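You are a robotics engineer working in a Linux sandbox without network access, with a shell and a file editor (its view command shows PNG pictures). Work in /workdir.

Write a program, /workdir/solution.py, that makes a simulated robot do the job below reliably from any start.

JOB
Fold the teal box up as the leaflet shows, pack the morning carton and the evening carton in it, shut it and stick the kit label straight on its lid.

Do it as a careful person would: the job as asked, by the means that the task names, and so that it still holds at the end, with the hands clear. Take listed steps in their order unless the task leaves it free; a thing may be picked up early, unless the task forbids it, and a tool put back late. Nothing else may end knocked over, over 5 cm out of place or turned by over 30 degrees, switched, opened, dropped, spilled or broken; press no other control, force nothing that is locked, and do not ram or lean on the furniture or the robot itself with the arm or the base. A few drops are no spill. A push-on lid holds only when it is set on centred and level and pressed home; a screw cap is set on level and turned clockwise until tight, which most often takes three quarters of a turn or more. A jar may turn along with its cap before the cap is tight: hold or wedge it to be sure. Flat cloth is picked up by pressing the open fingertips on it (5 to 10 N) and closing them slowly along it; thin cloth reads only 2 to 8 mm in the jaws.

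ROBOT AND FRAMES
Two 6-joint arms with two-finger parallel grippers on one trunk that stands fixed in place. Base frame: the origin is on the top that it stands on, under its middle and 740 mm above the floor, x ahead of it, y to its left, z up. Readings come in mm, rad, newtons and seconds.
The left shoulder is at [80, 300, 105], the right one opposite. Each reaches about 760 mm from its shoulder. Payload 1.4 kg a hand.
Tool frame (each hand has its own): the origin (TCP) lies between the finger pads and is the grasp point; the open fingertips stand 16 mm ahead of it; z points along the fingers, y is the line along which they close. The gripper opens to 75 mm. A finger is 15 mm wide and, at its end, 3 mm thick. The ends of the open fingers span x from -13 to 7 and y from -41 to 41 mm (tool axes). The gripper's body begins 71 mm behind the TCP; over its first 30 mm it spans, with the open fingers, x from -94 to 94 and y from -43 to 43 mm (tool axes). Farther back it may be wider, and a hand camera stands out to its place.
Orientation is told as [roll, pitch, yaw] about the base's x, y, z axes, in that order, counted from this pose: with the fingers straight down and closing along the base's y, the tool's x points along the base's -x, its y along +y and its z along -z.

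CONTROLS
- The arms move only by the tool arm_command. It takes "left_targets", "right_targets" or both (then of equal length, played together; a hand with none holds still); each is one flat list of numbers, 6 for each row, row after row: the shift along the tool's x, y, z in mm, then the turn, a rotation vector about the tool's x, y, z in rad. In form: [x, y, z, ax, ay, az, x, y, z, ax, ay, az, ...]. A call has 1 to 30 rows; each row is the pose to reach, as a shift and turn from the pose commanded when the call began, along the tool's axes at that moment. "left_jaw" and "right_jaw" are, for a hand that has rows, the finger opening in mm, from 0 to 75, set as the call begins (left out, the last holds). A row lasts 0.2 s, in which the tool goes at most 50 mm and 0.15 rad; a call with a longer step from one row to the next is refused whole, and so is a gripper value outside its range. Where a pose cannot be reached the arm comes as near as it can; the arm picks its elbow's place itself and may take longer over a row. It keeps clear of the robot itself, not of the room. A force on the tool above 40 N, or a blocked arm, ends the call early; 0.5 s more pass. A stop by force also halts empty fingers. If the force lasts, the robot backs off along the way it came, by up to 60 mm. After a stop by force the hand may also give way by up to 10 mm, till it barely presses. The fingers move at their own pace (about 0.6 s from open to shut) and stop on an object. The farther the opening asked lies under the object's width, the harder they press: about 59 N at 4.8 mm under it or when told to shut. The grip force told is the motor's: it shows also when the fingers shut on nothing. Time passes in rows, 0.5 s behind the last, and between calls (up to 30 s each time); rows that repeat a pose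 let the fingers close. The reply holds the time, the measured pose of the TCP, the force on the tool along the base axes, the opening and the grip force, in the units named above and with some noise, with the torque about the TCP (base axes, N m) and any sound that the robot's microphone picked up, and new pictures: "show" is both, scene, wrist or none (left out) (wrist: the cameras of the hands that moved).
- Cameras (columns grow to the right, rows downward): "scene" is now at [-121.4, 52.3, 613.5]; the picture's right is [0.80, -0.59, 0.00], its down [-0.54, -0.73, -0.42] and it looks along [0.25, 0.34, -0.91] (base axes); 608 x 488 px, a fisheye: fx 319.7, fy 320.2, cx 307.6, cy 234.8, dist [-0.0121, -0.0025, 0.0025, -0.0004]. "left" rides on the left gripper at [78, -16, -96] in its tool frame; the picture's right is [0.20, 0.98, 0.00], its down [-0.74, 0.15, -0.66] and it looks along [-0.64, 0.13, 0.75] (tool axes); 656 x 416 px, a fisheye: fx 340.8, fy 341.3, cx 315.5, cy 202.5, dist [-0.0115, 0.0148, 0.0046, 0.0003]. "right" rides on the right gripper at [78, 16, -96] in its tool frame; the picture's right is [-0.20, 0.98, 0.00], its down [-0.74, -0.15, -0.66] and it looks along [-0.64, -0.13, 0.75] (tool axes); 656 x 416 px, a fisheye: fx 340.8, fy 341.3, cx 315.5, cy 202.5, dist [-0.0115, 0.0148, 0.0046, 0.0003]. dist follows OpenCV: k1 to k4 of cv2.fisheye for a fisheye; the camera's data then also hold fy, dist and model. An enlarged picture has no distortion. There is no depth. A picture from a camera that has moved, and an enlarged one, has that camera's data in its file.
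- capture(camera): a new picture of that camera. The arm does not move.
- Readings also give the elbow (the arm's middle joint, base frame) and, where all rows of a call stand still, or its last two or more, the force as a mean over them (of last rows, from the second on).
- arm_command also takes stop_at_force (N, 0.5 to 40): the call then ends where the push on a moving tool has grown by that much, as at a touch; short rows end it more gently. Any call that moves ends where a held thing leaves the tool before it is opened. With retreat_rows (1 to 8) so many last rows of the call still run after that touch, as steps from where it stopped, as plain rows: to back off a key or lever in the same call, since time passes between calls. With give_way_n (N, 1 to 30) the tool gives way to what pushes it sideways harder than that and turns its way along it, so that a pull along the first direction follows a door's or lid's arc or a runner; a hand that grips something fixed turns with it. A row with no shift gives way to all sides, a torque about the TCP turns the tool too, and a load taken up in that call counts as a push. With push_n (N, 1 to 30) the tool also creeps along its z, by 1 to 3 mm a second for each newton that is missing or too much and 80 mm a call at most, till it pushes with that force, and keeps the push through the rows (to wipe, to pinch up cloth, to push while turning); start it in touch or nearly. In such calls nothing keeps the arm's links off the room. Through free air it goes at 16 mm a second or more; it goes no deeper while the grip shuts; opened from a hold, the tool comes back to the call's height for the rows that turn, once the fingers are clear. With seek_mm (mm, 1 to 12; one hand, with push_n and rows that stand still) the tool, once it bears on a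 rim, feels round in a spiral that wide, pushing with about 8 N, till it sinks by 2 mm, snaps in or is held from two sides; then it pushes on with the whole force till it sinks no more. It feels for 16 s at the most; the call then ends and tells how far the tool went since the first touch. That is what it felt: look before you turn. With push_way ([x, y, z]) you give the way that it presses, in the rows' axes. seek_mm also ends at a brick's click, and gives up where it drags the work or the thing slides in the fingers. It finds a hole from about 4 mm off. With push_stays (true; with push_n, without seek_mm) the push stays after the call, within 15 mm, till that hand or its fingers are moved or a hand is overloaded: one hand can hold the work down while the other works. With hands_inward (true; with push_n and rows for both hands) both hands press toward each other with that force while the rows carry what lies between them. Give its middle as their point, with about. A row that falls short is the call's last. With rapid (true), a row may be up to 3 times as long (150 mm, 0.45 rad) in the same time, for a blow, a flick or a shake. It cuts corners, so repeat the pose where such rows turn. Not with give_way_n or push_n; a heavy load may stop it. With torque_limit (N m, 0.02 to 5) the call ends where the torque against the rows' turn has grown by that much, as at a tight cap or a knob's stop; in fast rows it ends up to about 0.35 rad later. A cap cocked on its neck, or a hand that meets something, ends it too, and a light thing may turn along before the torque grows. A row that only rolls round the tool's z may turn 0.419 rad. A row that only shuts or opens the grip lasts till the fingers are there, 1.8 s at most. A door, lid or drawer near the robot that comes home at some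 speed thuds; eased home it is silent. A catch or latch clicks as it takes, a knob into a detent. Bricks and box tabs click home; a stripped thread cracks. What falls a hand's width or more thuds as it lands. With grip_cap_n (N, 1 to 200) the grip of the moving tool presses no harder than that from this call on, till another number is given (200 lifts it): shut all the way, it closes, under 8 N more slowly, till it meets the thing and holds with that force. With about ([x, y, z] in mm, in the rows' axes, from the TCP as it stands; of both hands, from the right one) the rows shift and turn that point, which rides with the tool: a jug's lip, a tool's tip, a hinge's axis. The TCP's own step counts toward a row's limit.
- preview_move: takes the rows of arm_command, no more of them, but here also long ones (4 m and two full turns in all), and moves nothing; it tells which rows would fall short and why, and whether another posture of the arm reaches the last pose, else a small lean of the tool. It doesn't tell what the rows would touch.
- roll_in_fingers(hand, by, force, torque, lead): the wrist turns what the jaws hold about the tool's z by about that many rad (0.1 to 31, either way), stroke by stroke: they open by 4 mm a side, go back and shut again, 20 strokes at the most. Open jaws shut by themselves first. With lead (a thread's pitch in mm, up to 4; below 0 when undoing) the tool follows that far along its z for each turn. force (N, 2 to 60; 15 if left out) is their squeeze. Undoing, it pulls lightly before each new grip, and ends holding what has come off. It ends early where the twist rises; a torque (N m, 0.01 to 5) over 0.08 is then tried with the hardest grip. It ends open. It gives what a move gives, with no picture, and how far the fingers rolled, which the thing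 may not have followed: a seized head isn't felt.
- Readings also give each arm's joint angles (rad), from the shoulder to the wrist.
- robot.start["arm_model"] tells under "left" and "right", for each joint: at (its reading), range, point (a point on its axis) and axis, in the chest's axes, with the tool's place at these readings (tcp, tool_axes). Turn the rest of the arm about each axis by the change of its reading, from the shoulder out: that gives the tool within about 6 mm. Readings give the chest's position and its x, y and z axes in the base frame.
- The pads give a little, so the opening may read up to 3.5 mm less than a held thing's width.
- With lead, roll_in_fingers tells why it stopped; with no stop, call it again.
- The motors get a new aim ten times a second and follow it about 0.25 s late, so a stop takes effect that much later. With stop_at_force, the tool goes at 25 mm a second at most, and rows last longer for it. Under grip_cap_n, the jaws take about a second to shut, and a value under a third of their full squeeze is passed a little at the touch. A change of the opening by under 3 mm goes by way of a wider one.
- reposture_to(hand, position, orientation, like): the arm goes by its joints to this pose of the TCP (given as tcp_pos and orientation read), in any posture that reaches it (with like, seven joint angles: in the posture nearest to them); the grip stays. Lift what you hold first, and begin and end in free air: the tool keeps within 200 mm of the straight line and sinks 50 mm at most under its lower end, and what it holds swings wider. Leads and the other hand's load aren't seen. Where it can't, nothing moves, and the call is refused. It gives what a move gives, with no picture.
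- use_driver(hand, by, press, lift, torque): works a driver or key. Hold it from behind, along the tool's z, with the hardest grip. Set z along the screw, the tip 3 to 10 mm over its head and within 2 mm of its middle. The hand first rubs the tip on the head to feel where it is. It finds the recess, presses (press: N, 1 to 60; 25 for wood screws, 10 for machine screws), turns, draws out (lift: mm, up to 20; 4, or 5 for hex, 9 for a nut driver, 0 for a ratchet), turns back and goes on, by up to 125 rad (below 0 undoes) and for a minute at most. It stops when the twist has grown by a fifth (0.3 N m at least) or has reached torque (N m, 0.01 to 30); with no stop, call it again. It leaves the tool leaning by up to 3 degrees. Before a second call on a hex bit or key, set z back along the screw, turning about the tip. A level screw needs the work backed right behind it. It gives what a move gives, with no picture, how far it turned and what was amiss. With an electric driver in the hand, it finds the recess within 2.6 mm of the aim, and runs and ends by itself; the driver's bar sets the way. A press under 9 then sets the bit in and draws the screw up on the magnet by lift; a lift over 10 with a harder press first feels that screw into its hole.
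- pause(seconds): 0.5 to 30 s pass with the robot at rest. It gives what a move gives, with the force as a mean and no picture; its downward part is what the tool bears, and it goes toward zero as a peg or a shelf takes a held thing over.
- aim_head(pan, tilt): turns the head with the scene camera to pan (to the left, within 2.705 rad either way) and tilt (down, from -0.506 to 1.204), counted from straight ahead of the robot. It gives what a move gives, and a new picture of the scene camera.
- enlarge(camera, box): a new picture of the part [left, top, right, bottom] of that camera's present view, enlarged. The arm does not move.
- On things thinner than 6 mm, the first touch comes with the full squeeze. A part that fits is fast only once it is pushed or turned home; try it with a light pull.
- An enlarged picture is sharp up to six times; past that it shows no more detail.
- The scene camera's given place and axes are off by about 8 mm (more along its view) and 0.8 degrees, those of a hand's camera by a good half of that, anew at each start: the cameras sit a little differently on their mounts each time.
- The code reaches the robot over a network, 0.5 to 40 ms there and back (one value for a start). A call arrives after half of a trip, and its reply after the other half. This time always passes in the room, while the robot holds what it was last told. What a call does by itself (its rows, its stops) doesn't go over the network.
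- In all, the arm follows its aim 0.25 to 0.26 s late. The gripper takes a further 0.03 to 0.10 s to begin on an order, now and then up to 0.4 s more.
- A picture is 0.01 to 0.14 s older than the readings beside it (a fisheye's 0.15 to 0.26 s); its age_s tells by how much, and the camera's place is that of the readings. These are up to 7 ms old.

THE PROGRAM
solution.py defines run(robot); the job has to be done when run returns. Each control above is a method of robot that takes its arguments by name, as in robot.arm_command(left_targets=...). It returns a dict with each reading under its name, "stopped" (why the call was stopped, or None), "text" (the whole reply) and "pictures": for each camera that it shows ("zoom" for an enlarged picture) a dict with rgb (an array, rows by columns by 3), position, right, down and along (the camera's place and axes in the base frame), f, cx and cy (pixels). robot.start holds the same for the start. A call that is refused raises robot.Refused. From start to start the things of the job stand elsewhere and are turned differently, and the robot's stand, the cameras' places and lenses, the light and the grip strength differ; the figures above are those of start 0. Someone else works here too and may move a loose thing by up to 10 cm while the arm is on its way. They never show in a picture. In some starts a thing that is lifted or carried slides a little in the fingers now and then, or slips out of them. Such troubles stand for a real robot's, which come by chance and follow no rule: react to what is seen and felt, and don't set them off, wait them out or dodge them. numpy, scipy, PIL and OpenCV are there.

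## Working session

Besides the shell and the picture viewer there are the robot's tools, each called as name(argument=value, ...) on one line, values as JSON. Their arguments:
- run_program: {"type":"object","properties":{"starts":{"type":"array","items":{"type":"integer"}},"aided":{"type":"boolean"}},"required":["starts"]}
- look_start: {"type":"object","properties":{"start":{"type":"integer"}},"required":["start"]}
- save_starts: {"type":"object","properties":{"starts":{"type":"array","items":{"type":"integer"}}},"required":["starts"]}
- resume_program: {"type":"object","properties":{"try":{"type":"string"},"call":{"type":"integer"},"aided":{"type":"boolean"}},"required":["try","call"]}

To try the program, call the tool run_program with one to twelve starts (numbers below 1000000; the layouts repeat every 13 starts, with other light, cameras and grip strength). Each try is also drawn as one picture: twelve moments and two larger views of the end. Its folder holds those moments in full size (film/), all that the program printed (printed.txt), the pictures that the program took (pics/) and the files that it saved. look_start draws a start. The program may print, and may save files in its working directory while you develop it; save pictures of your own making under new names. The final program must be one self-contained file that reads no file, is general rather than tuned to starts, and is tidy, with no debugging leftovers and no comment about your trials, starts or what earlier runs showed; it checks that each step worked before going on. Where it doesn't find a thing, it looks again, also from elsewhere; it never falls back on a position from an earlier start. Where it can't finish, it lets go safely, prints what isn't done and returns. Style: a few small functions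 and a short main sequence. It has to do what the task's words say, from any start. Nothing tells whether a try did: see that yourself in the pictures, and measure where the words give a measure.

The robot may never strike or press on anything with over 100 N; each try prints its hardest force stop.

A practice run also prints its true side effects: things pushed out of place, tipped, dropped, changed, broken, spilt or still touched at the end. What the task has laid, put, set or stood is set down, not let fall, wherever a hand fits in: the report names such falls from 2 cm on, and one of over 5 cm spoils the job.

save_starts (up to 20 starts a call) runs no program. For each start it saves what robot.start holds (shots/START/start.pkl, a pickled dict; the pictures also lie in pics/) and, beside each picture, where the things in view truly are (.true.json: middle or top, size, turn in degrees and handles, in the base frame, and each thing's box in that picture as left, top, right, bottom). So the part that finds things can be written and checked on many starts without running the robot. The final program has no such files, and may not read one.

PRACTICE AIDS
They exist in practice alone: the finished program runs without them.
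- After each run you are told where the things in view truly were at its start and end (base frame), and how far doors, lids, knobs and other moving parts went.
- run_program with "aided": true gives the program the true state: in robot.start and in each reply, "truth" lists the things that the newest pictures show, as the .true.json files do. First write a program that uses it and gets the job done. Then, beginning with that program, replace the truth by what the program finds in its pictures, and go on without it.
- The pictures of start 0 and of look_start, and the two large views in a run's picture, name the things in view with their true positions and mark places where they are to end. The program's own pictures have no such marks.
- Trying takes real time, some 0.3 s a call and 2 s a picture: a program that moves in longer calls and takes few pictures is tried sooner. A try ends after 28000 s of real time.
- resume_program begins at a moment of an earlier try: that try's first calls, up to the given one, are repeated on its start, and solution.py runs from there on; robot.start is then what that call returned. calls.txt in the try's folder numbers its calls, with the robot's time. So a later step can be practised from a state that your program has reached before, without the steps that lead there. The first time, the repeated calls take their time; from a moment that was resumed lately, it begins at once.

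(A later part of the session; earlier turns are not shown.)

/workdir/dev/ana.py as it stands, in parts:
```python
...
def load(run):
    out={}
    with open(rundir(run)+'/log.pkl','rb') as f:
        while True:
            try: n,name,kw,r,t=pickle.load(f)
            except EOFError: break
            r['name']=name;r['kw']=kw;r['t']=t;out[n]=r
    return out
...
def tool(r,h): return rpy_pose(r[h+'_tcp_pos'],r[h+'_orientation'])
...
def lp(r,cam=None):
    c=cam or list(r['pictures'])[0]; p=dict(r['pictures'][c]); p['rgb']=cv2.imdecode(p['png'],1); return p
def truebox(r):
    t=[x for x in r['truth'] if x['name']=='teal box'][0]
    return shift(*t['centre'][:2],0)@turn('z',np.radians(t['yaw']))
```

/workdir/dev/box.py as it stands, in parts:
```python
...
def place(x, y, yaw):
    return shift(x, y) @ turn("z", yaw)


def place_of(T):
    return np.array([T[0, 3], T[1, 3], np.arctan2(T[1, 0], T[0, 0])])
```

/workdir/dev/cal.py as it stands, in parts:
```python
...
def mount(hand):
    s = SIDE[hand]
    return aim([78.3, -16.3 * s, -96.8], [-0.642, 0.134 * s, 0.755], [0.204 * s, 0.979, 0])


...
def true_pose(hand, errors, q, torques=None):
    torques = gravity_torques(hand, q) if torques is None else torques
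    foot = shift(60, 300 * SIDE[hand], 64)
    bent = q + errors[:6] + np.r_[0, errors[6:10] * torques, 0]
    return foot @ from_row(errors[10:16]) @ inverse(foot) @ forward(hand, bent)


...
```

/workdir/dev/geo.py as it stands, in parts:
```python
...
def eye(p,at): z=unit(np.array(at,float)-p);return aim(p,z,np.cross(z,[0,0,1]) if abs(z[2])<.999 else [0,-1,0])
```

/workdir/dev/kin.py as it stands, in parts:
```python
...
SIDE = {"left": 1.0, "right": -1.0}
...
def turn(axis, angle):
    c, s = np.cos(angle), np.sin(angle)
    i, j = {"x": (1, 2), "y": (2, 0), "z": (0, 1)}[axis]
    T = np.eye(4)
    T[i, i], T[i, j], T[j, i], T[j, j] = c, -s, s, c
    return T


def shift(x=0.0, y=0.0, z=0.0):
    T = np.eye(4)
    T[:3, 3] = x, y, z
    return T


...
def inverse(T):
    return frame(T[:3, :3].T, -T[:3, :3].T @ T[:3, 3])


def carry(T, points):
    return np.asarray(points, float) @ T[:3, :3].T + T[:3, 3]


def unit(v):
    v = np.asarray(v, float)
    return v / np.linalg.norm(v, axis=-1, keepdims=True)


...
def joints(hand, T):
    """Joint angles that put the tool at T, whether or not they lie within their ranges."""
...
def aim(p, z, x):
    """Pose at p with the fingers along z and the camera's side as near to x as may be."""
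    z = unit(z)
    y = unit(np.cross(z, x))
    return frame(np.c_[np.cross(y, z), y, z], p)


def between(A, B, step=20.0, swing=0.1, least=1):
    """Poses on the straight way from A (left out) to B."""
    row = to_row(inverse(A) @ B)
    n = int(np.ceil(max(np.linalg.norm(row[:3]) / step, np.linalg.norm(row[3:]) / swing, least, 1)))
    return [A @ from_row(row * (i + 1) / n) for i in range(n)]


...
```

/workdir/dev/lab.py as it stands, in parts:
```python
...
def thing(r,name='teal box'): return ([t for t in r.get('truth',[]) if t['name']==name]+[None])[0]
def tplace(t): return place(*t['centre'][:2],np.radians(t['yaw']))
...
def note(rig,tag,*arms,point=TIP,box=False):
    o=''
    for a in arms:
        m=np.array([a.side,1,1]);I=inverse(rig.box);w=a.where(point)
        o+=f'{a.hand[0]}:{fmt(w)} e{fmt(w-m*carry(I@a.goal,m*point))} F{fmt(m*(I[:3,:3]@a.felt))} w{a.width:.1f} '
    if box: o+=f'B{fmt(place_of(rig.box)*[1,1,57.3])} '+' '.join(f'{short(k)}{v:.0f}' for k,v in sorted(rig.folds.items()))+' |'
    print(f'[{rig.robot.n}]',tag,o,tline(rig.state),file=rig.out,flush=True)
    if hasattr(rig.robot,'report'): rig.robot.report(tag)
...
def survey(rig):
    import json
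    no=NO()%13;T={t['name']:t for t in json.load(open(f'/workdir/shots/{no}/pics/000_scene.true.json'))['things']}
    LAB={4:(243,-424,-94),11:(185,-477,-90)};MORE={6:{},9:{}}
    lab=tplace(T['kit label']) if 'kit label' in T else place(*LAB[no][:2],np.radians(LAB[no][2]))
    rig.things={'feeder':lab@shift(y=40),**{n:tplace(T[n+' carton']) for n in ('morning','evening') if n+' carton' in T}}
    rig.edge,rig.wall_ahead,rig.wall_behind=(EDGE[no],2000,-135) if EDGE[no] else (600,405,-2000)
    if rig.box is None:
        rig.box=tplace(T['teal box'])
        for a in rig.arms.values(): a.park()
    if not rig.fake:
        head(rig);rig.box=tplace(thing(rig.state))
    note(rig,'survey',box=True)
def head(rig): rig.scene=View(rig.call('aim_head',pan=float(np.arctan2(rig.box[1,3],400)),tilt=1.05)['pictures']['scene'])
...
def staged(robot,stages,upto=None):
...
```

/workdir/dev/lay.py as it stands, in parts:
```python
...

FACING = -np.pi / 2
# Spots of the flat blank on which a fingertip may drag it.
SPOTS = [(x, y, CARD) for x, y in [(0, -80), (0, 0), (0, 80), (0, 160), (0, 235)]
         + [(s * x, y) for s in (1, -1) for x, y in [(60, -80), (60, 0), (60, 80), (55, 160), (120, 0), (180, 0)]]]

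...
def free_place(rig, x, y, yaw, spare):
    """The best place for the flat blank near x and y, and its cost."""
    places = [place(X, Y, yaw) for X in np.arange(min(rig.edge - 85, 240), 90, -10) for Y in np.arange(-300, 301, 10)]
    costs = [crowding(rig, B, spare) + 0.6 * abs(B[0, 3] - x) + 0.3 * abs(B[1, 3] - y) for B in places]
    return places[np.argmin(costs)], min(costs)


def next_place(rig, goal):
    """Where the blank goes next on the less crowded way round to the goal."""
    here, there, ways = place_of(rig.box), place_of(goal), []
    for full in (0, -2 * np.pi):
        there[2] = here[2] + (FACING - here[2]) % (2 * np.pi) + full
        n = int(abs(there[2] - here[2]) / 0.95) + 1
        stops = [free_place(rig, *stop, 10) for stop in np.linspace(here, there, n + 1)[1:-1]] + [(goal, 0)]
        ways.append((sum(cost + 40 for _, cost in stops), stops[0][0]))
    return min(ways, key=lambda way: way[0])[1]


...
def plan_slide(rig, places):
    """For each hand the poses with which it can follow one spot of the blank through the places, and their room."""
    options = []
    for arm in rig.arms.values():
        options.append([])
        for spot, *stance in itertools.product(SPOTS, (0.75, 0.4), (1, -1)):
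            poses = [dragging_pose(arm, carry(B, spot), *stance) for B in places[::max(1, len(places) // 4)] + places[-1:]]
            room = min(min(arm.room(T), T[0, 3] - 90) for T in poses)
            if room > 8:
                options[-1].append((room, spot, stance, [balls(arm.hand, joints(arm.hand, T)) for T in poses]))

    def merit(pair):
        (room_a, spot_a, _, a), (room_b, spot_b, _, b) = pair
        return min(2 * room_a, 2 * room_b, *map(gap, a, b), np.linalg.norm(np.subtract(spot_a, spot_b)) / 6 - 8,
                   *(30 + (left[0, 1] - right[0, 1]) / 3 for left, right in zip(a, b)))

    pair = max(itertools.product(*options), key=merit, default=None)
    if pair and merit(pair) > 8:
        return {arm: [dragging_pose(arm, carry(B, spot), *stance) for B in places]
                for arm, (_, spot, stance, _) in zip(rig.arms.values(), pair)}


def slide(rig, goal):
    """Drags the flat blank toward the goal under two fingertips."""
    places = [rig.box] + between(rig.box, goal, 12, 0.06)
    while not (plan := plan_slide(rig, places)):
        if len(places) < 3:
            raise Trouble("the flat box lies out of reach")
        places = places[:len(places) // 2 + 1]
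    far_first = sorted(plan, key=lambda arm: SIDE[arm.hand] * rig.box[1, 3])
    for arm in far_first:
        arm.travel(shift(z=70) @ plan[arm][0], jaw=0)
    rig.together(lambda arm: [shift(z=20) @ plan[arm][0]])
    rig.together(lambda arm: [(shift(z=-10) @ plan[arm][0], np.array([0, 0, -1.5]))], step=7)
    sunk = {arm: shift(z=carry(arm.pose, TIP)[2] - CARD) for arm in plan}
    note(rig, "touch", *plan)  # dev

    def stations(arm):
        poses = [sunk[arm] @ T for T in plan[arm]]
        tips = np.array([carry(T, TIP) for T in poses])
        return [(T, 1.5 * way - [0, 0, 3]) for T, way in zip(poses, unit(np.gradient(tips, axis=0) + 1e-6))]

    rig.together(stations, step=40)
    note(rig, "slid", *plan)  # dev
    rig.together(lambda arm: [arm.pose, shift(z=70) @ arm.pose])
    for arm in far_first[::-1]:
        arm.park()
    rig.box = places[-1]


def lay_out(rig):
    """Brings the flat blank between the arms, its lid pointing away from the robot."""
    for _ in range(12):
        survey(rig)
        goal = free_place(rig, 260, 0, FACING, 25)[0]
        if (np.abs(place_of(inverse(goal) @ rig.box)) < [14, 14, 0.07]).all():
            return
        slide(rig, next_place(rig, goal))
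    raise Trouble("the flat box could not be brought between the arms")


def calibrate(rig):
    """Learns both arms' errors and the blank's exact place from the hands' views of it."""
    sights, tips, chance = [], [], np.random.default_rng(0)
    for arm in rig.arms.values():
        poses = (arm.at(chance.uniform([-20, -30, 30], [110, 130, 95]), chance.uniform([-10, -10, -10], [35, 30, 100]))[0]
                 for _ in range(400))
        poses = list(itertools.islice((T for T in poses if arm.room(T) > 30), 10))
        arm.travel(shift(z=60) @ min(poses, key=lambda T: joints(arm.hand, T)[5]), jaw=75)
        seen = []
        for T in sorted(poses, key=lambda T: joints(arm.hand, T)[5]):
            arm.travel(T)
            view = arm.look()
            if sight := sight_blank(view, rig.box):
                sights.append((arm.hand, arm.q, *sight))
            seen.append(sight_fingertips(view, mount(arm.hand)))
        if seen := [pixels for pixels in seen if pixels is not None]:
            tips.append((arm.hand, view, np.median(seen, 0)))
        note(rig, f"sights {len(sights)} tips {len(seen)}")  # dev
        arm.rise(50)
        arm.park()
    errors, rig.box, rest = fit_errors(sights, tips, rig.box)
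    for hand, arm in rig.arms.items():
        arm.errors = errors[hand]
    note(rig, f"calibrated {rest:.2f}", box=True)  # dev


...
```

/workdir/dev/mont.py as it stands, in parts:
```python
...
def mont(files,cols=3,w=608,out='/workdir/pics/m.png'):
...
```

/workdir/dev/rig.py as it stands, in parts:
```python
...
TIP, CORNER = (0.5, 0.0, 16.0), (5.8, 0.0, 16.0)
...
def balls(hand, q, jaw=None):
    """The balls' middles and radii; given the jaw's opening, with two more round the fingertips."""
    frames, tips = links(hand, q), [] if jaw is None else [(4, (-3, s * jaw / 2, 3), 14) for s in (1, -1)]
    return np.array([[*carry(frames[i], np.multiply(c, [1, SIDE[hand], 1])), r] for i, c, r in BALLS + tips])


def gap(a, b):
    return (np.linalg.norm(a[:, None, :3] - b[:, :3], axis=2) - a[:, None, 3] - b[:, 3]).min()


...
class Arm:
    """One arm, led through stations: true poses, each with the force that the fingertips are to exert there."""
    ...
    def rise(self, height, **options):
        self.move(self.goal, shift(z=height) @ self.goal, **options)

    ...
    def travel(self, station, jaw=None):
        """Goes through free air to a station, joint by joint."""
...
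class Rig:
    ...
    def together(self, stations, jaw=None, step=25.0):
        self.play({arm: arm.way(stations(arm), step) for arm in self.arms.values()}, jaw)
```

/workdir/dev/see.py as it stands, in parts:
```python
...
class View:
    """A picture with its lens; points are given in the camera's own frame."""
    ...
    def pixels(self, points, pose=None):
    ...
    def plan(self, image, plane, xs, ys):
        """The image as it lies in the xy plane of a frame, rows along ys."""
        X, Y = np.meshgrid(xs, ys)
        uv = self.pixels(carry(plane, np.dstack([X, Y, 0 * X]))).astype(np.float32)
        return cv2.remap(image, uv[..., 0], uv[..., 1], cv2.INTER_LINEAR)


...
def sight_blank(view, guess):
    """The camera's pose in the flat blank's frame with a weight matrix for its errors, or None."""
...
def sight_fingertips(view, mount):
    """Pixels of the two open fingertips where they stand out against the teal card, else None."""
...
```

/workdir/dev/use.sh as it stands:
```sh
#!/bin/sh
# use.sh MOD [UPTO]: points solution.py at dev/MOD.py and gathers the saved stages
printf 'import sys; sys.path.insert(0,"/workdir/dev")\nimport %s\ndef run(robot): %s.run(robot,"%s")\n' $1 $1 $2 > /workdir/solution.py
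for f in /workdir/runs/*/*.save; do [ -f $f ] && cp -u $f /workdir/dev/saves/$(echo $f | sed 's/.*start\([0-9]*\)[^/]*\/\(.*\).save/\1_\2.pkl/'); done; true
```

View /workdir/pics/m.png

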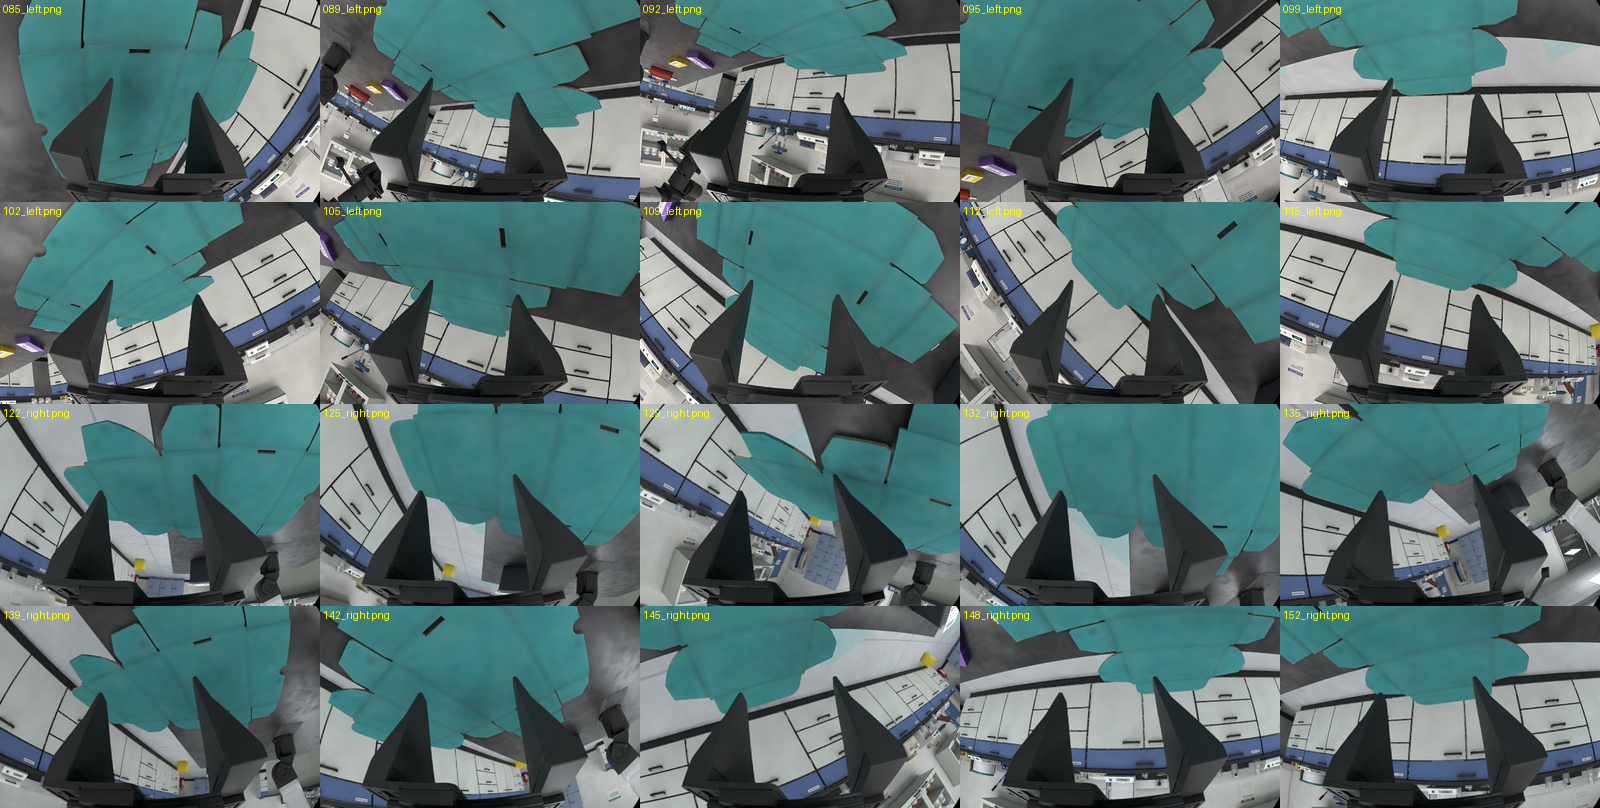

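```bash
cd /workdir/dev; python3 - <<'E'
s=open('lay.py').read()
a=s.index('def calibrate');b=s.index('        seen = []')
s=s[:a]+'''def viewpoints(arm, middle, count):
    """Widely differing poses about a point, from each of which the hand's camera sees much of the flat blank."""
    chance, rim = np.random.default_rng(0), carry(arm.rig.box, RIM_POINT)

    def draw(roll):
        p = middle + chance.uniform([-130, -130, 30], [110, 130, 100]) + [0, 60 * SIDE[arm.hand], 0]
        away = unit((p - [60, 300 * SIDE[arm.hand], 0]) * [1, 1, 0])
        lean = chance.uniform(-0.1, 0.8) * away + chance.uniform(-0.4, 0.4) * np.cross(away, [0, 0, 1])
        return aim(p, lean - [0, 0, 1], -away) @ turn("z", roll + chance.uniform(-0.3, 0.3))

    def merit(T):
        camera = T @ mount(arm.hand)
        rays = unit(carry(inverse(camera), rim))
        seen = (rays[:, 2] > 0.6) & (np.abs(rays[:, 1] + 0.15) < 0.4)
        tips = carry(T, TIP_MARKS) - camera[:3, 3]
        behind = carry(inverse(arm.rig.box), camera[:3, 3] - tips * camera[2, 3] / tips[:, 2:])
        backed = (np.abs(behind[:, :2] - [0, 45]) < [105, 135]).all()
        return (seen * unit(camera[:3, 3] - rim)[:, 2]).sum() + 25 * backed + 20 * min(arm.room(T) - 28, 0)

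    return [max((draw(roll) for _ in range(30)), key=merit) for roll in np.linspace(-1.5, 1.5, count)]


def calibrate(rig):
    """Learns both arms' errors and the blank's exact place from the hands' views of it."""
    sights, tips = [], []
    for arm in rig.arms.values():
'''+s[b:]
s=s.replace('''        for T in sorted(poses, key=lambda T: joints(arm.hand, T)[5]):
            arm.travel(T)
''','''        for T in viewpoints(arm, working_place(rig)[:3, 3], 11):
            if arm.room(T) < 20:
                continue
            arm.travel(T, jaw=75)
''').replace("        arm.rise(50)\n","")
s=s.replace("goal = free_place(rig, 260, 0, FACING, 25)[0]","goal = working_place(rig)")
s=s.replace("def next_place(",'''def working_place(rig):
    return free_place(rig, 260, 0, FACING, 25)[0]


def next_place(''')
s=s.replace("[14, 14, 0.07]","[20, 12, 0.09]").replace("range(12):\n        survey","range(16):\n        survey")
s=s.replace("min(arm.room(T), T[0, 3] - 90)","min(arm.room(T), T[0, 3] - 90, rig.edge - 10 - T[0, 3])")
a=s.index('    def merit(pair)');b=s.index('        return {arm: [dragging')
s=s[:a]+'''    def merit(pair):
        (room_a, spot_a, _, a), (room_b, spot_b, _, b) = pair
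        room = min(2 * room_a, 2 * room_b, *map(gap, a, b), *(30 + (left[0, 1] - right[0, 1]) / 3 for left, right in zip(a, b)))
        return min(np.linalg.norm(np.subtract(spot_a, spot_b)) + min(room, 40), 40 * (room - 10))

    pair = max(itertools.product(*options), key=merit, default=None)
    if pair and merit(pair) > (230 if len(places) > 8 else 130):
'''+s[b:]
s=s.replace('''SPOTS = [(x, y, CARD) for x, y in [(0, -80), (0, 0), (0, 80), (0, 160), (0, 235)]
         + [(s * x, y) for s in (1, -1) for x, y in [(60, -80), (60, 0), (60, 80), (55, 160), (120, 0), (180, 0)]]]''',
'''SPOTS = [(s * x, y, CARD) for s in (1, -1)
         for x, y in [(30, -85), (103, -80), (40, 0), (120, 0), (185, 0), (30, 80), (103, 80), (30, 160), (98, 165), (35, 238)]]''')
s=s.replace("places = [rig.box] + between(rig.box, goal, 12, 0.06)","places = [rig.box] + between(rig.box, rig.box @ place(*SLIP * place_of(inverse(rig.box) @ goal)), 12, 0.06)")
s=s.replace("places = places[:len(places) // 2 + 1]","places = places[:len(places) * 3 // 4]")
s=s.replace("FACING = -np.pi / 2\n","FACING = -np.pi / 2\nSLIP = 1.3\n")
a=s.index('    rig.together(lambda arm: [shift(z=20)');b=s.index('    note(rig, "slid"')
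s=s[:a]+'''    rig.together(lambda arm: [plan[arm][0], (plan[arm][0], np.array([0, 0, -5]))], step=12)
    note(rig, "touch", *plan)  # dev

    def stations(arm):
        tips = np.array([carry(T, TIP) for T in plan[arm]])
        return [(T, 3 * way - [0, 0, 5]) for T, way in zip(plan[arm], unit(np.gradient(tips, axis=0) + 1e-6))]

    rig.together(stations, step=40)
'''+s[b:]
s=s.replace("shift(z=70)","shift(z=50)")
open('lay.py','w').write(s)
s=open('lab.py').read()
s=s.replace("head(rig);rig.box=tplace(thing(rig.state))","head(rig);rig.box=getattr(rig,'gauge',np.eye(4))@tplace(thing(rig.state))")
open('lab.py','w').write(s)
E
cat > main.py <<'E'
from lay import *
from lab import *
import lay
def cal(rig):
    survey(rig);B=rig.box
    if rig.fake:
        Arm.look=lambda a:None;lay.sight_blank=lay.sight_fingertips=lambda *a:None;lay.fit_errors=lambda s,t,B:({h:ERROR_MEAN for h in SIDE},B,0)
    calibrate(rig);rig.gauge=rig.box@inverse(B)
def run(robot,upto=None):
    staged(robot,[('cal',cal),('lay',lay_out),('back',lambda r:0)],upto)
E
python3 fake.py main 0,1,2,3,4,5,6 & python3 fake.py main 7,8,9,10,11,12; wait; sh use.sh main back
```

```text
7 calls 77 time 193 box [215.1  57.1  -1.5]
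8 calls 77 time 210 box [ 229.3 -231.5   -1.5]
9 calls 70 time 183 box [ 234.2 -141.8   -1.5]
10 calls 63 time 186 box [239.9   0.2  -1.5]
11 calls 28 time 58 box [128.  -96.   -1.5]
12 calls 84 time 228 box [236.6  98.5  -1.6]
0 calls 55 time 144 box [240.  161.   -1.6]
1 [26] sights 0 tips 0: Rcam/Rupper 3.1
1 calls 76 time 200 box [ 219.5 -149.5   -1.6]
2 calls 70 time 185 box [ 235.  -192.4   -1.5]
3 calls 77 time 199 box [234.4 130.   -1.5]
4 calls 35 time 78 box [ 116.1 -116.3   -1.6]
5 calls 84 time 223 box [229.2 100.8  -1.5]
6 calls 42 time 102 box [122.6 -83.6  -1.6]
```

run_program(starts=[10,0,8,4], aided=true)

```text
start 10: the program ran to its end; ended at 159 s after 93 calls; force stops 0; side effects: tk box front is still touched; tk box left dust is still touched; picture: runs/015_start10/film.png
truly, at the start (base frame, mm): teal box middle [262.0, -20.0, 2.0], turned 93.0 degrees; morning carton middle [205.0, -449.0, 9.0], turned 78.0 degrees; teal box inside top [258.0, -20.0, 3.0], turned 93.0 degrees; evening carton middle [261.0, -321.0, 9.0], turned 141.0 degrees; kit label middle [266.0, 375.0, 75.0], turned 127.0 degrees; label feeder middle [234.0, 351.0, 38.0], turned 127.0 degrees; teal box left inner wall middle [273.0, -202.0, 2.0], turned to -0.0 degrees (shut 90.0, open 0.0); teal box left wall top middle [271.0, -170.0, 2.0], turned to -0.0 degrees (shut 90.0, open 0.0); teal box left front ear middle [348.0, -122.0, 2.0], turned to -0.0 degrees (shut 90.0, open 0.0); teal box right inner wall middle [251.0, 163.0, 2.0], turned to -0.0 degrees (shut 90.0, open 0.0); teal box left outer wall middle [269.0, -138.0, 2.0], turned to -0.0 degrees (shut 90.0, open 0.0); teal box right front ear middle [335.0, 92.0, 2.0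], turned to -0.0 degrees (shut 90.0, open 0.0); teal box right wall top middle [253.0, 131.0, 2.0], turned to -0.0 degrees (shut 90.0, open 0.0); teal box right outer wall middle [255.0, 98.0, 2.0], turned to -0.0 degrees (shut 90.0, open 0.0); teal box left back ear middle [189.0, -132.0, 2.0], turned to 0.0 degrees (shut 90.0, open 0.0); teal box front wall middle [342.0, -15.0, 2.0], turned to 0.0 degrees (shut 90.0, open 0.0)
truly, at the end (base frame, mm): teal box middle [246.0, -18.0, 2.0], turned 8.0 degrees; morning carton middle [205.0, -449.0, 9.0], turned 78.0 degrees; teal box inside top [246.0, -14.0, 3.0], turned 8.0 degrees; evening carton middle [261.0, -321.0, 9.0], turned 141.0 degrees; kit label middle [266.0, 375.0, 75.0], turned 127.0 degrees; teal box left lid wing middle [126.0, 127.0, 2.0], turned to -0.0 degrees (shut 90.0, open 0.0); teal box front wall middle [258.0, -98.0, 2.0], turned to 0.0 degrees (shut 90.0, open 0.0); teal box right front ear middle [364.0, -81.0, 2.0], turned to 0.2 degrees (shut 90.0, open 0.0); teal box left back ear middle [129.0, 46.0, 2.0], turned to 0.2 degrees (shut 90.0, open 0.0); teal box lid middle [223.0, 141.0, 2.0], turned to 0.0 degrees (shut 90.0, open 0.0); teal box tuck flap middle [213.0, 216.0, 2.0], turned to 0.1 degrees (shut 90.0, open 0.0); teal box right outer wall middle [363.0, -1.0, 2.0], turned to 0.0 degrees (shut 90.0, open 0.0); teal box left front ear middle [151.0, -112.0, 2.0], turned to 0.1 degrees (shut 90.0, open 0.0); teal box back wall middle [235.0, 62.0, 2.0], turned to -0.1 degrees (shut 90.0, open 0.0); teal box right wall top middle [395.0, 3.0, 2.0], turned to -0.0 degrees (shut 90.0, open 0.0); teal box left outer wall middle [129.0, -35.0, 2.0], turned to 0.1 degrees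 (shut 90.0, open 0.0)
truly, parts that move: teal box left inner wall turns from 90 (shut) to 0 (open) degrees: -0 at the start, -0 to -0 on the way, 0 at the end; teal box left wall top turns from 90 (shut) to 0 (open) degrees: -0 at the start, -0 to 0.4 on the way, 0.4 at the end; teal box left front ear turns from 90 (shut) to 0 (open) degrees: -0 at the start, -0.1 to 0.1 on the way, 0.1 at the end; teal box right inner wall turns from 90 (shut) to 0 (open) degrees: -0 at the start, -0 to -0 on the way, -0 at the end; teal box left outer wall turns from 90 (shut) to 0 (open) degrees: -0 at the start, -0 to 0.1 on the way, 0.1 at the end; teal box right front ear turns from 90 (shut) to 0 (open) degrees: -0 at the start, -0 to 0.2 on the way, 0.2 at the end; teal box right wall top turns from 90 (shut) to 0 (open) degrees: -0 at the start, -0 to -0 on the way, -0 at the end; teal box right outer wall turns from 90 (shut) to 0 (open) degrees: -0 at the start, -0 to -0 on the way, 0 at the end

start 0: the program ran to its end; ended at 194 s after 104 calls; force stops 0; side effects: none; picture: runs/015_start0/film.png
truly, at the start (base frame, mm): teal box middle [231.0, 252.0, 2.0], turned 76.0 degrees; morning carton middle [290.0, -126.0, 9.0], turned 3.0 degrees; teal box inside top [227.0, 253.0, 3.0], turned 76.0 degrees; evening carton middle [86.0, -130.0, 9.0], turned -33.0 degrees; kit label middle [52.0, 531.0, 75.0], turned 52.0 degrees; teal box right front ear middle [335.0, 337.0, 2.0], turned to -0.0 degrees (shut 90.0, open 0.0); teal box front wall middle [310.0, 233.0, 2.0], turned to 0.0 degrees (shut 90.0, open 0.0); teal box right outer wall middle [260.0, 367.0, 2.0], turned to -0.0 degrees (shut 90.0, open 0.0); teal box right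 wall top middle [268.0, 399.0, 2.0], turned to -0.0 degrees (shut 90.0, open 0.0); teal box right inner wall middle [276.0, 430.0, 2.0], turned to -0.0 degrees (shut 90.0, open 0.0); teal box left front ear middle [282.0, 129.0, 2.0], turned to -0.0 degrees (shut 90.0, open 0.0); teal box right back ear middle [180.0, 376.0, 2.0], turned to 0.0 degrees (shut 90.0, open 0.0); teal box back wall middle [153.0, 272.0, 2.0], turned to -0.0 degrees (shut 90.0, open 0.0); teal box left outer wall middle [203.0, 138.0, 2.0], turned to -0.0 degrees (shut 90.0, open 0.0); teal box left wall top middle [194.0, 106.0, 2.0], turned to -0.0 degrees (shut 90.0, open 0.0); teal box left back ear middle [128.0, 168.0, 2.0], turned to 0.0 degrees (shut 90.0, open 0.0)
truly, at the end (base frame, mm): teal box middle [193.0, 262.0, 2.0], turned 129.0 degrees; morning carton middle [290.0, -126.0, 9.0], turned 3.0 degrees; teal box inside top [189.0, 260.0, 3.0], turned 129.0 degrees; evening carton middle [86.0, -130.0, 9.0], turned -33.0 degrees; kit label middle [52.0, 531.0, 75.0], turned 52.0 degrees; teal box back wall middle [129.0, 211.0, 2.0], turned to 0.0 degrees (shut 90.0, open 0.0); teal box lid middle [68.0, 161.0, 2.0], turned to -0.0 degrees (shut 90.0, open 0.0); teal box right back ear middle [63.0, 296.0, 2.0], turned to 0.2 degrees (shut 90.0, open 0.0); teal box right lid wing middle [6.0, 238.0, 2.0], turned to 0.1 degrees (shut 90.0, open 0.0); teal box left back ear middle [198.0, 128.0, 2.0], turned to 0.1 degrees (shut 90.0, open 0.0); teal box right outer wall middle [118.0, 354.0, 2.0], turned to 0.0 degrees (shut 90.0, open 0.0); teal box left lid wing middle [130.0, 85.0, 2.0], turned to 0.0 degrees (shut 90.0, open 0.0); teal box tuck flap middle [9.0, 114.0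, 2.0], turned to 0.2 degrees (shut 90.0, open 0.0); teal box left outer wall middle [267.0, 170.0, 2.0], turned to 0.0 degrees (shut 90.0, open 0.0); teal box front wall middle [255.0, 313.0, 2.0], turned to 0.0 degrees (shut 90.0, open 0.0); teal box right inner wall middle [78.0, 404.0, 2.0], turned to -0.0 degrees (shut 90.0, open 0.0)
truly, parts that move: teal box right front ear turns from 90 (shut) to 0 (open) degrees: -0 at the start, -0 to 0.1 on the way, 0.1 at the end; teal box front wall turns from 90 (shut) to 0 (open) degrees: 0 at the start, 0 to 0.2 on the way, 0 at the end; teal box right outer wall turns from 90 (shut) to 0 (open) degrees: -0 at the start, -0 to -0 on the way, 0 at the end; teal box right wall top turns from 90 (shut) to 0 (open) degrees: -0 at the start, -0 to -0 on the way, -0 at the end; teal box right inner wall turns from 90 (shut) to 0 (open) degrees: -0 at the start, -0 to -0 on the way, -0 at the end; teal box left front ear turns from 90 (shut) to 0 (open) degrees: -0 at the start, -0 to 0.5 on the way, 0.5 at the end; teal box right back ear turns from 90 (shut) to 0 (open) degrees: 0 at the start, 0 to 0.2 on the way, 0.2 at the end; teal box back wall turns from 90 (shut) to 0 (open) degrees: -0 at the start, -0 to -0 on the way, 0 at the end

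start 8: the program ran to its end; ended at 476 s after 201 calls; force stops 0; side effects: none; picture: runs/015_start8/film.png
truly, at the start (base frame, mm): teal box middle [219.0, -226.0, 2.0], turned 103.0 degrees; morning carton middle [17.0, -433.0, 9.0], turned -9.0 degrees; teal box inside top [215.0, -227.0, 3.0], turned 103.0 degrees; evening carton middle [87.0, -522.0, 9.0], turned 150.0 degrees; kit label middle [242.0, 86.0, 75.0], turned 81.0 degrees; teal box left front ear middle [320.0, -312.0, 2.0], turned to -0.0 degrees (shut 90.0, open 0.0); teal box front wall middle [297.0, -208.0, 2.0], turned to 0.0 degrees (shut 90.0, open 0.0); teal box left outer wall middle [245.0, -341.0, 2.0], turned to -0.0 degrees (shut 90.0, open 0.0); teal box left wall top middle [253.0, -373.0, 2.0], turned to -0.0 degrees (shut 90.0, open 0.0); teal box left inner wall middle [260.0, -404.0, 2.0], turned to -0.0 degrees (shut 90.0, open 0.0); teal box right front ear middle [272.0, -103.0, 2.0], turned to -0.0 degrees (shut 90.0, open 0.0); teal box back wall middle [140.0, -244.0, 2.0], turned to -0.0 degrees (shut 90.0, open 0.0); label feeder middle [202.0, 92.0, 38.0], turned 81.0 degrees; teal box right outer wall middle [192.0, -111.0, 2.0], turned to -0.0 degrees (shut 90.0, open 0.0); teal box right wall top middle [185.0, -79.0, 2.0], turned to -0.0 degrees (shut 90.0, open 0.0); teal box left lid wing middle [84.0, -358.0, 2.0], turned to 0.0 degrees (shut 90.0, open 0.0)
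truly, at the end (base frame, mm): teal box middle [231.0, -268.0, 2.0], turned -10.0 degrees; morning carton middle [17.0, -433.0, 9.0], turned -9.0 degrees; teal box inside top [232.0, -264.0, 3.0], turned -10.0 degrees; evening carton middle [87.0, -522.0, 9.0], turned 150.0 degrees; kit label middle [242.0, 86.0, 75.0], turned 81.0 degrees; teal box right front ear middle [324.0, -364.0, 2.0], turned to 0.3 degrees (shut 90.0, open 0.0); teal box right outer wall middle [347.0, -288.0, 2.0], turned to 0.0 degrees (shut 90.0, open 0.0); teal box right wall top middle [380.0, -293.0, 2.0], turned to 0.4 degrees (shut 90.0, open 0.0); teal box right inner wall middle [411.0, -298.0, 2.0], turned to -0.0 degrees (shut 90.0, open 0.0); teal box front wall middle [218.0, -347.0, 2.0], turned to 0.0 degrees (shut 90.0, open 0.0); teal box right back ear middle [350.0, -207.0, 2.0], turned to 0.4 degrees (shut 90.0, open 0.0); teal box back wall middle [245.0, -188.0, 2.0], turned to -0.1 degrees (shut 90.0, open 0.0); teal box left front ear middle [112.0, -328.0, 2.0], turned to 0.4 degrees (shut 90.0, open 0.0); teal box left outer wall middle [115.0, -248.0, 2.0], turned to 0.0 degrees (shut 90.0, open 0.0); teal box right lid wing middle [355.0, -126.0, 2.0], turned to 0.3 degrees (shut 90.0, open 0.0); teal box left wall top middle [82.0, -242.0, 2.0], turned to -0.0 degrees (shut 90.0, open 0.0)
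truly, parts that move: teal box left front ear turns from 90 (shut) to 0 (open) degrees: -0 at the start, -0.1 to 0.4 on the way, 0.4 at the end; teal box front wall turns from 90 (shut) to 0 (open) degrees: 0 at the start, 0 to 0.1 on the way, 0 at the end; teal box left outer wall turns from 90 (shut) to 0 (open) degrees: -0 at the start, -0.1 to 0.1 on the way, 0 at the end; teal box left wall top turns from 90 (shut) to 0 (open) degrees: -0 at the start, -0.1 to -0 on the way, -0 at the end; teal box left inner wall turns from 90 (shut) to 0 (open) degrees: -0 at the start, -0 to 0.2 on the way, 0.1 at the end; teal box right front ear turns from 90 (shut) to 0 (open) degrees: -0 at the start, -0 to 0.3 on the way, 0.3 at the end; teal box back wall turns from 90 (shut) to 0 (open) degrees: -0 at the start, -0.1 to 0.1 on the way, -0.1 at the end; teal box right outer wall turns from 90 (shut) to 0 (open) degrees: -0 at the start, -0.2 to 0.1 on the way, 0 at the end

start 4: the program ran to its end; ended at 153 s after 98 calls; force stops 0; side effects: none; picture: runs/015_start4/film.png
truly, at the start (base frame, mm): teal box middle [133.0, -89.0, 2.0], turned -75.0 degrees; morning carton middle [34.0, 162.0, 9.0], turned -162.0 degrees; teal box inside top [137.0, -88.0, 3.0], turned -75.0 degrees; evening carton middle [225.0, 220.0, 9.0], turned -73.0 degrees; kit label middle [243.0, -424.0, 75.0], turned -94.0 degrees; label feeder middle [283.0, -427.0, 38.0], turned -94.0 degrees; teal box right lid wing middle [314.0, -143.0, 2.0], turned to 0.0 degrees (shut 90.0, open 0.0); teal box right back ear middle [238.0, -173.0, 2.0], turned to 0.0 degrees (shut 90.0, open 0.0); teal box right inner wall middle [180.0, -266.0, 2.0], turned to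 -0.0 degrees (shut 90.0, open 0.0); teal box right wall top middle [172.0, -235.0, 2.0], turned to -0.0 degrees (shut 90.0, open 0.0); teal box right outer wall middle [163.0, -203.0, 2.0], turned to -0.0 degrees (shut 90.0, open 0.0); teal box tuck flap middle [362.0, -29.0, 2.0], turned to -0.0 degrees (shut 90.0, open 0.0); teal box lid middle [288.0, -48.0, 2.0], turned to -0.0 degrees (shut 90.0, open 0.0); teal box left lid wing middle [264.0, 47.0, 2.0], turned to 0.0 degrees (shut 90.0, open 0.0); box leaflet middle [503.0, -2.0, 133.0], turned -87.0 degrees; teal box back wall middle [212.0, -68.0, 2.0], turned to -0.0 degrees (shut 90.0, open 0.0)
truly, at the end (base frame, mm): teal box middle [127.0, -112.0, 2.0], turned -85.0 degrees; morning carton middle [34.0, 162.0, 9.0], turned -162.0 degrees; teal box inside top [131.0, -111.0, 3.0], turned -85.0 degrees; evening carton middle [225.0, 220.0, 9.0], turned -73.0 degrees; kit label middle [243.0, -424.0, 75.0], turned -94.0 degrees; label feeder middle [283.0, -427.0, 38.0], turned -94.0 degrees; teal box right lid wing middle [295.0, -197.0, 2.0], turned to -0.0 degrees (shut 90.0, open 0.0); teal box right back ear middle [215.0, -212.0, 2.0], turned to 0.1 degrees (shut 90.0, open 0.0); teal box right inner wall middle [141.0, -294.0, 2.0], turned to 0.0 degrees (shut 90.0, open 0.0); teal box right wall top middle [139.0, -262.0, 2.0], turned to 0.0 degrees (shut 90.0, open 0.0); teal box right outer wall middle [136.0, -229.0, 2.0], turned to 0.0 degrees (shut 90.0, open 0.0); teal box lid middle [287.0, -99.0, 2.0], turned to 0.0 degrees (shut 90.0, open 0.0); teal box tuck flap middle [362.0, -93.0, 2.0], turned to 0.2 degrees (shut 90.0, open 0.0); teal box back wall middle [208.0, -105.0, 2.0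], turned to 0.0 degrees (shut 90.0, open 0.0); teal box right front ear middle [56.0, -225.0, 2.0], turned to 0.2 degrees (shut 90.0, open 0.0); box leaflet middle [503.0, -2.0, 133.0], turned -87.0 degrees
truly, parts that move: teal box right lid wing turns from 90 (shut) to 0 (open) degrees: 0 at the start, 0 to 0.2 on the way, -0 at the end; teal box right back ear turns from 90 (shut) to 0 (open) degrees: 0 at the start, 0 to 0.1 on the way, 0.1 at the end; teal box right inner wall turns from 90 (shut) to 0 (open) degrees: -0 at the start, -0 to -0 on the way, 0 at the end; teal box right wall top turns from 90 (shut) to 0 (open) degrees: -0 at the start, -0 to -0 on the way, 0 at the end; teal box right outer wall turns from 90 (shut) to 0 (open) degrees: -0 at the start, -0 to 0.1 on the way, 0 at the end; teal box tuck flap turns from 90 (shut) to 0 (open) degrees: -0 at the start, -0 to 0.2 on the way, 0.2 at the end; teal box lid turns from 90 (shut) to 0 (open) degrees: -0 at the start, -0.1 to -0 on the way, 0 at the end; teal box left lid wing turns from 90 (shut) to 0 (open) degrees: 0 at the start, 0 to 0.2 on the way, 0.2 at the end
```

```bash
cd /workdir; for d in runs/015*; do echo $d; grep -v 'touch\|slid' $d/out.txt | cut -c1-250; done; grep -h touch runs/015_start{0,8}/out.txt | cut -c1-130
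```

```text
runs/015_start0
=== call 0 t=0.0 next: cal
[5] survey B(231.0 252.0 76.0)  | box[231,252,2]76/0 
[35] sights 10 tips 5  box[231,252,2]76/0 
[69] sights 21 tips 3  box[231,252,2]76/0 
[70] calibrated 1.02 B(230.8 247.1 75.7)  | box[231,252,2]76/0 
=== call 70 t=82.4 next: lay
[71] survey B(230.8 247.1 75.7)  | box[231,252,2]76/0 
[79] survey B(222.8 248.2 95.7)  | box[223,253,2]96/0 
[87] survey B(211.8 247.2 111.7)  | box[212,252,2]112/0 
[95] survey B(205.8 244.3 121.7)  | box[206,249,2]122/0 
[103] survey B(192.8 257.3 128.7)  | box[193,262,2]129/0 
[104] then l:(-9.9 -189.1 207.6) e(0.0 0.0 0.0) F(-0.0 0.0 0.0) w0.0 r:(28.0 78.5 56.7) e(0.0 0.0 0.0) F(0.0 0.0 0.0) w0.1  box[193,262,2]129/0 
runs/015_start10
=== call 0 t=0.0 next: cal
[5] survey B(262.0 -20.0 93.0)  | box[262,-20,2]93/0 
[38] sights 11 tips 8  box[262,-20,2]93/0 
[72] sights 22 tips 10  box[262,-20,2]93/0 
[73] calibrated 0.97 B(264.8 -22.8 92.6)  | box[262,-20,2]93/0 
=== call 73 t=84.4 next: lay
[74] survey B(264.8 -22.8 92.6)  | box[262,-20,2]93/0 
[82] survey B(245.7 -27.7 51.6)  | box[243,-25,2]52/0 
[90] survey B(248.8 -20.7 7.6)  | box[246,-18,2]8/0 
[93] then l:(98.5 168.0 2.3) e(0.0 0.0 0.0) F(-0.0 0.0 0.0) w0.0 r:(27.6 -87.1 2.7) e(0.0 0.0 0.0) F(0.0 0.0 0.0) w0.0  box[246,-18,2]8/0 
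runs/015_start4
=== call 0 t=0.0 next: cal
[5] survey B(133.0 -89.0 -75.0)  | box[133,-89,2]-75/0 
[38] sights 11 tips 7  box[133,-89,2]-75/0 
[72] sights 22 tips 9  box[133,-89,2]-75/0 
[73] calibrated 0.89 B(132.4 -88.4 -76.2)  | box[133,-89,2]-75/0 
=== call 73 t=82.7 next: lay
[74] survey B(132.4 -88.4 -76.2)  | box[133,-89,2]-75/0 
[82] survey B(129.1 -100.4 -80.2)  | box[130,-101,2]-79/0 
[90] survey B(127.0 -105.3 -82.2)  | box[128,-106,2]-81/0 
[98] survey B(125.9 -111.3 -86.2)  | box[127,-112,2]-85/0 
=== call 98 t=152.9 next: back
runs/015_start8
=== call 0 t=0.0 next: cal
[5] survey B(219.0 -226.0 103.0)  | box[219,-226,2]103/0 
[38] sights 11 tips 3  box[219,-226,2]103/0 
[72] sights 22 tips 2  box[219,-226,2]103/0 
[73] calibrated 3.55 B(222.6 -222.2 104.4)  | box[219,-226,2]103/0 
=== call 73 t=84.9 next: lay
[74] survey B(222.6 -222.2 104.4)  | box[219,-226,2]103/0 
[82] survey B(224.7 -224.1 98.4)  | box[221,-228,2]97/0 
[90] survey B(226.8 -228.1 92.4)  | box[223,-232,2]91/0 
[98] survey B(228.8 -231.0 87.4)  | box[225,-235,2]86/0 
[106] survey B(229.9 -234.0 85.4)  | box[226,-238,2]84/0 
[114] survey B(230.0 -236.0 71.4)  | box[226,-240,2]70/0 
[122] survey B(232.6 -265.0 49.4)  | box[228,-269,2]48/0 
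[130] survey B(229.6 -265.0 39.4)  | box[225,-269,2]38/0 
[138] survey B(228.7 -269.1 34.4)  | box[224,-273,2]33/0 
[146] survey B(230.8 -271.0 21.4)  | box[226,-275,2]20/0 
[154] survey B(231.7 -269.0 14.4)  | box[227,-273,2]13/0 
[162] survey B(231.7 -267.0 7.4)  | box[227,-271,2]6/0 
[170] survey B(232.6 -265.0 3.4)  | box[228,-269,2]2/0 
[178] survey B(232.6 -264.0 0.4)  | box[228,-268,2]-1/0 
[186] survey B(233.6 -263.9 -2.6)  | box[229,-268,2]-4/0 
[194] survey B(234.6 -262.9 -5.6)  | box[230,-267,2]-7/0 
FAILED Trouble('the flat box could not be brought between the arms') ['lay_out:103']
[201] then l:(154.9 629.3 210.0) e(-1.9 -0.8 0.7) F(0.1 0.3 -0.1) w0.1 r:(140.3 -78.3 206.6) e(0.5 -0.2 -2.1) F(-0.6 -0.1 0.9) w0.0  box[231,-268,2]-10/0 
[74] touch l:(-30.7 -83.9 3.9) e(0.3 1.1 0.9) F(0.9 -2.5 -9.8) w0.0 r:(-104.8 79.2 3.6) e(-1.8 -0.8 0.6) F(0.4 0.0 -4.9) w0.1  box
[82] touch l:(-29.1 -83.9 3.9) e(1.9 1.3 0.9) F(-0.3 -0.5 -4.6) w0.0 r:(-104.7 82.9 3.6) e(-1.7 2.9 0.6) F(0.5 -0.5 -5.5) w0.1  bo
[90] touch l:(-30.4 -83.5 3.8) e(0.5 1.8 0.8) F(0.7 -1.1 -6.8) w0.0 r:(-102.6 82.1 3.9) e(0.4 2.1 0.9) F(0.1 -0.3 -4.8) w0.1  box[
[98] touch l:(29.8 -83.5 3.8) e(0.5 2.1 0.8) F(0.5 -0.7 -5.3) w0.0 r:(-101.8 164.1 3.0) e(-3.8 -0.9 -0.0) F(1.6 -0.3 -7.2) w0.1  b
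[77] touch l:(-122.2 -1.7 4.0) e(-2.2 -0.7 1.0) F(0.9 0.4 -5.9) w0.1 r:(-185.2 -1.6 11.4) e(-0.2 -1.6 8.4) F(-2.4 -1.6 -9.2) w0.0 
[85] touch l:(-121.3 -0.9 4.3) e(-1.1 0.1 1.3) F(0.4 0.0 -4.7) w0.1 r:(-184.9 -2.0 10.4) e(0.1 -2.0 7.4) F(-2.6 -1.8 -9.9) w0.0  b
[93] touch l:(-120.4 -1.5 4.3) e(-0.1 -0.6 1.3) F(0.5 0.1 -5.2) w0.1 r:(-186.0 -0.6 9.8) e(-1.0 -0.6 6.8) F(-1.1 -2.6 -9.3) w0.0  
[101] touch l:(-122.0 -0.6 4.7) e(-1.5 0.3 1.7) F(1.1 -0.1 -6.0) w0.1 r:(-185.0 -2.4 9.0) e(-0.0 -2.4 6.0) F(-3.0 -2.0 -12.0) w0.0
[109] touch l:(-105.1 79.6 4.0) e(-1.8 0.5 1.0) F(1.2 -0.1 -5.6) w0.1 r:(-104.2 -82.7 11.4) e(-1.2 -2.7 8.4) F(0.4 -2.6 -9.4) w0.0
[117] touch l:(-105.1 78.7 4.4) e(-1.5 -0.5 1.4) F(1.4 -0.2 -6.5) w0.1 r:(-28.9 -87.0 9.8) e(1.1 -2.0 6.8) F(0.3 -2.5 -9.4) w0.0  
[125] touch l:(-32.0 158.5 4.1) e(-1.2 -0.8 1.1) F(1.0 -0.4 -6.0) w0.1 r:(-27.7 -86.1 9.5) e(2.3 -1.1 6.5) F(0.5 -3.9 -12.4) w0.0 
[133] touch l:(-98.1 166.2 3.1) e(-1.0 0.9 0.1) F(0.1 -0.2 -5.0) w0.1 r:(-29.2 -85.0 9.7) e(0.8 -0.0 6.7) F(1.0 -3.1 -10.6) w0.0  
[141] touch l:(28.1 161.6 4.0) e(-1.0 2.1 1.0) F(0.6 -0.7 -5.5) w0.1 r:(29.3 -86.8 11.4) e(-0.7 -1.8 8.4) F(4.1 -1.3 -12.2) w0.0  
[149] touch l:(29.1 161.3 4.2) e(0.0 1.5 1.2) F(0.2 -0.7 -5.0) w0.1 r:(30.6 -85.6 11.3) e(0.6 -0.6 8.3) F(2.0 -1.9 -9.1) w0.0  box
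[157] touch l:(28.9 162.4 3.9) e(-0.1 2.4 0.9) F(0.2 -0.5 -5.2) w0.1 r:(31.0 -87.7 11.3) e(1.0 -2.7 8.3) F(4.2 -0.3 -12.2) w0.0  b
[165] touch l:(27.9 161.8 4.0) e(-1.1 1.7 1.0) F(0.4 -0.7 -5.8) w0.1 r:(30.1 -85.9 9.6) e(0.1 -0.9 6.6) F(4.1 -0.1 -12.1) w0.0  bo
[173] touch l:(29.0 161.1 4.3) e(-0.1 0.8 1.3) F(0.1 -0.3 -4.7) w0.1 r:(29.8 -85.0 10.1) e(-0.2 0.0 7.1) F(2.7 -1.7 -10.2) w0.0  b
[181] touch l:(28.2 162.0 4.3) e(-0.9 1.7 1.3) F(0.3 -1.2 -6.5) w0.1 r:(29.0 -84.4 9.3) e(-1.0 0.6 6.3) F(3.1 -1.9 -10.8) w0.0  bo
[189] touch l:(29.4 161.2 4.5) e(0.3 0.8 1.5) F(-0.1 -0.6 -5.0) w0.1 r:(30.2 -83.5 9.2) e(0.2 1.5 6.2) F(3.6 -2.5 -12.9) w0.0  box
[197] touch l:(28.7 162.3 4.6) e(-0.4 1.8 1.6) F(-0.0 -1.3 -6.3) w0.1 r:(29.6 -85.6 9.3) e(-0.4 -0.6 6.3) F(2.6 -0.9 -9.5) w0.0  b
```

```bash
cd /workdir; grep -h FAILED runs/015*/out.txt | cut -c1-300; cd dev; cat > t2.py <<'E'
"""re-run the calibration of a logged run: t2.py RUN"""
from ana import *
import lay,rig as R,sys
from lay import *
def gather(run):
    L=load(run);B=truebox(L[5]) if 'truth' in L[5] else None;S=[];T={h:[] for h in SIDE}
    for n,r in L.items():
        if r['name']=='capture' and n<80:
            h=r['kw']['camera'];q=joints(h,tool(L[n-1],h));v=View(lp(r));v.pose=true_pose(h,ERROR_MEAN,q)@mount(h)
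            s=sight_blank(v,B)
            if s: S.append((h,q,*s))
            t=sight_fingertips(v,mount(h))
            if t is not None: T[h].append((n,v,t))
    return B,S,T
if __name__=='__main__':
  for run in sys.argv[1:]:
    B,S,T=gather(run)
    for h in SIDE: print(run,h,[(n,(t-v.pixels(TIP_MARKS,mount(h))).round().ravel().astype(int).tolist()) for n,v,t in T[h]])
E
python3 t2.py 15_8 15_0
```

```text
FAILED Trouble('a pose was out of reach') ['lay_out:102', 'slide:79', 'travel:164', 'play:207']
FAILED Trouble('a pose was out of reach') ['lay_out:102', 'slide:80', 'together:210', 'play:207']
FAILED Trouble('the flat box could not be brought between the arms') ['lay_out:103']
15_8 left [(14, [-13, -4, -38, -36]), (17, [-13, -4, -22, -5]), (23, [58, -36, -22, -5])]
15_8 right [(57, [-4, 6, -1, 5]), (69, [59, -31, -1, 5])]
15_0 left [(11, [7, -4, -4, -6]), (17, [7, -4, -4, -6]), (26, [7, -4, -4, -6]), (32, [7, -4, -4, -6]), (35, [7, -4, -4, -6])]
15_0 right [(51, [-1, -1, -9, 0]), (54, [-1, -1, -9, 0]), (66, [-1, -1, 9, -31])]
```

```bash
cd /workdir/dev; python3 - <<'E'
from ana import *
from rig import *
for run,n in (('15_0',104),('15_10',93)):
    L=load(run);r=L[n];print([l for l in r['text'].split('\n') if 'reach' in l],[joints(h,tool(r,h)).round(2) for h in SIDE], gap(*[balls(h,joints(h,tool(r,h))) for h in SIDE]))
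L=load('15_8');ims=[]
for h in SIDE:
    st=np.array([lp(r)['rgb'] for n,r in L.items() if r['name']=='capture' and r['kw']['camera']==h])
    ims+=[st.max(0),np.sort(st,0)[-3]]
mont(ims,2,500)
E
```

```text
["right hand out of reach, approached as far as the arm can: row 25 (row 25: the arm would meet the robot's body; short by 3.0 mm and 0.0 rad)"] [array([-0.3 , -0.27,  1.74,  1.09,  1.59,  0.  ]), array([1.36, 0.47, 1.65, 0.36, 1.49, 1.5 ])] 92.91296236675831
["left hand out of reach, approached as far as the arm can: row 7 (row 7: the arm would meet the robot's body; short by 9.0 mm and 0.035 rad)"] [array([ 1.51, -0.68,  2.76,  0.74,  1.68, -1.26]), array([ 0.91, -0.1 ,  2.42,  0.44,  1.61, -1.41])] 158.5624663301668
```

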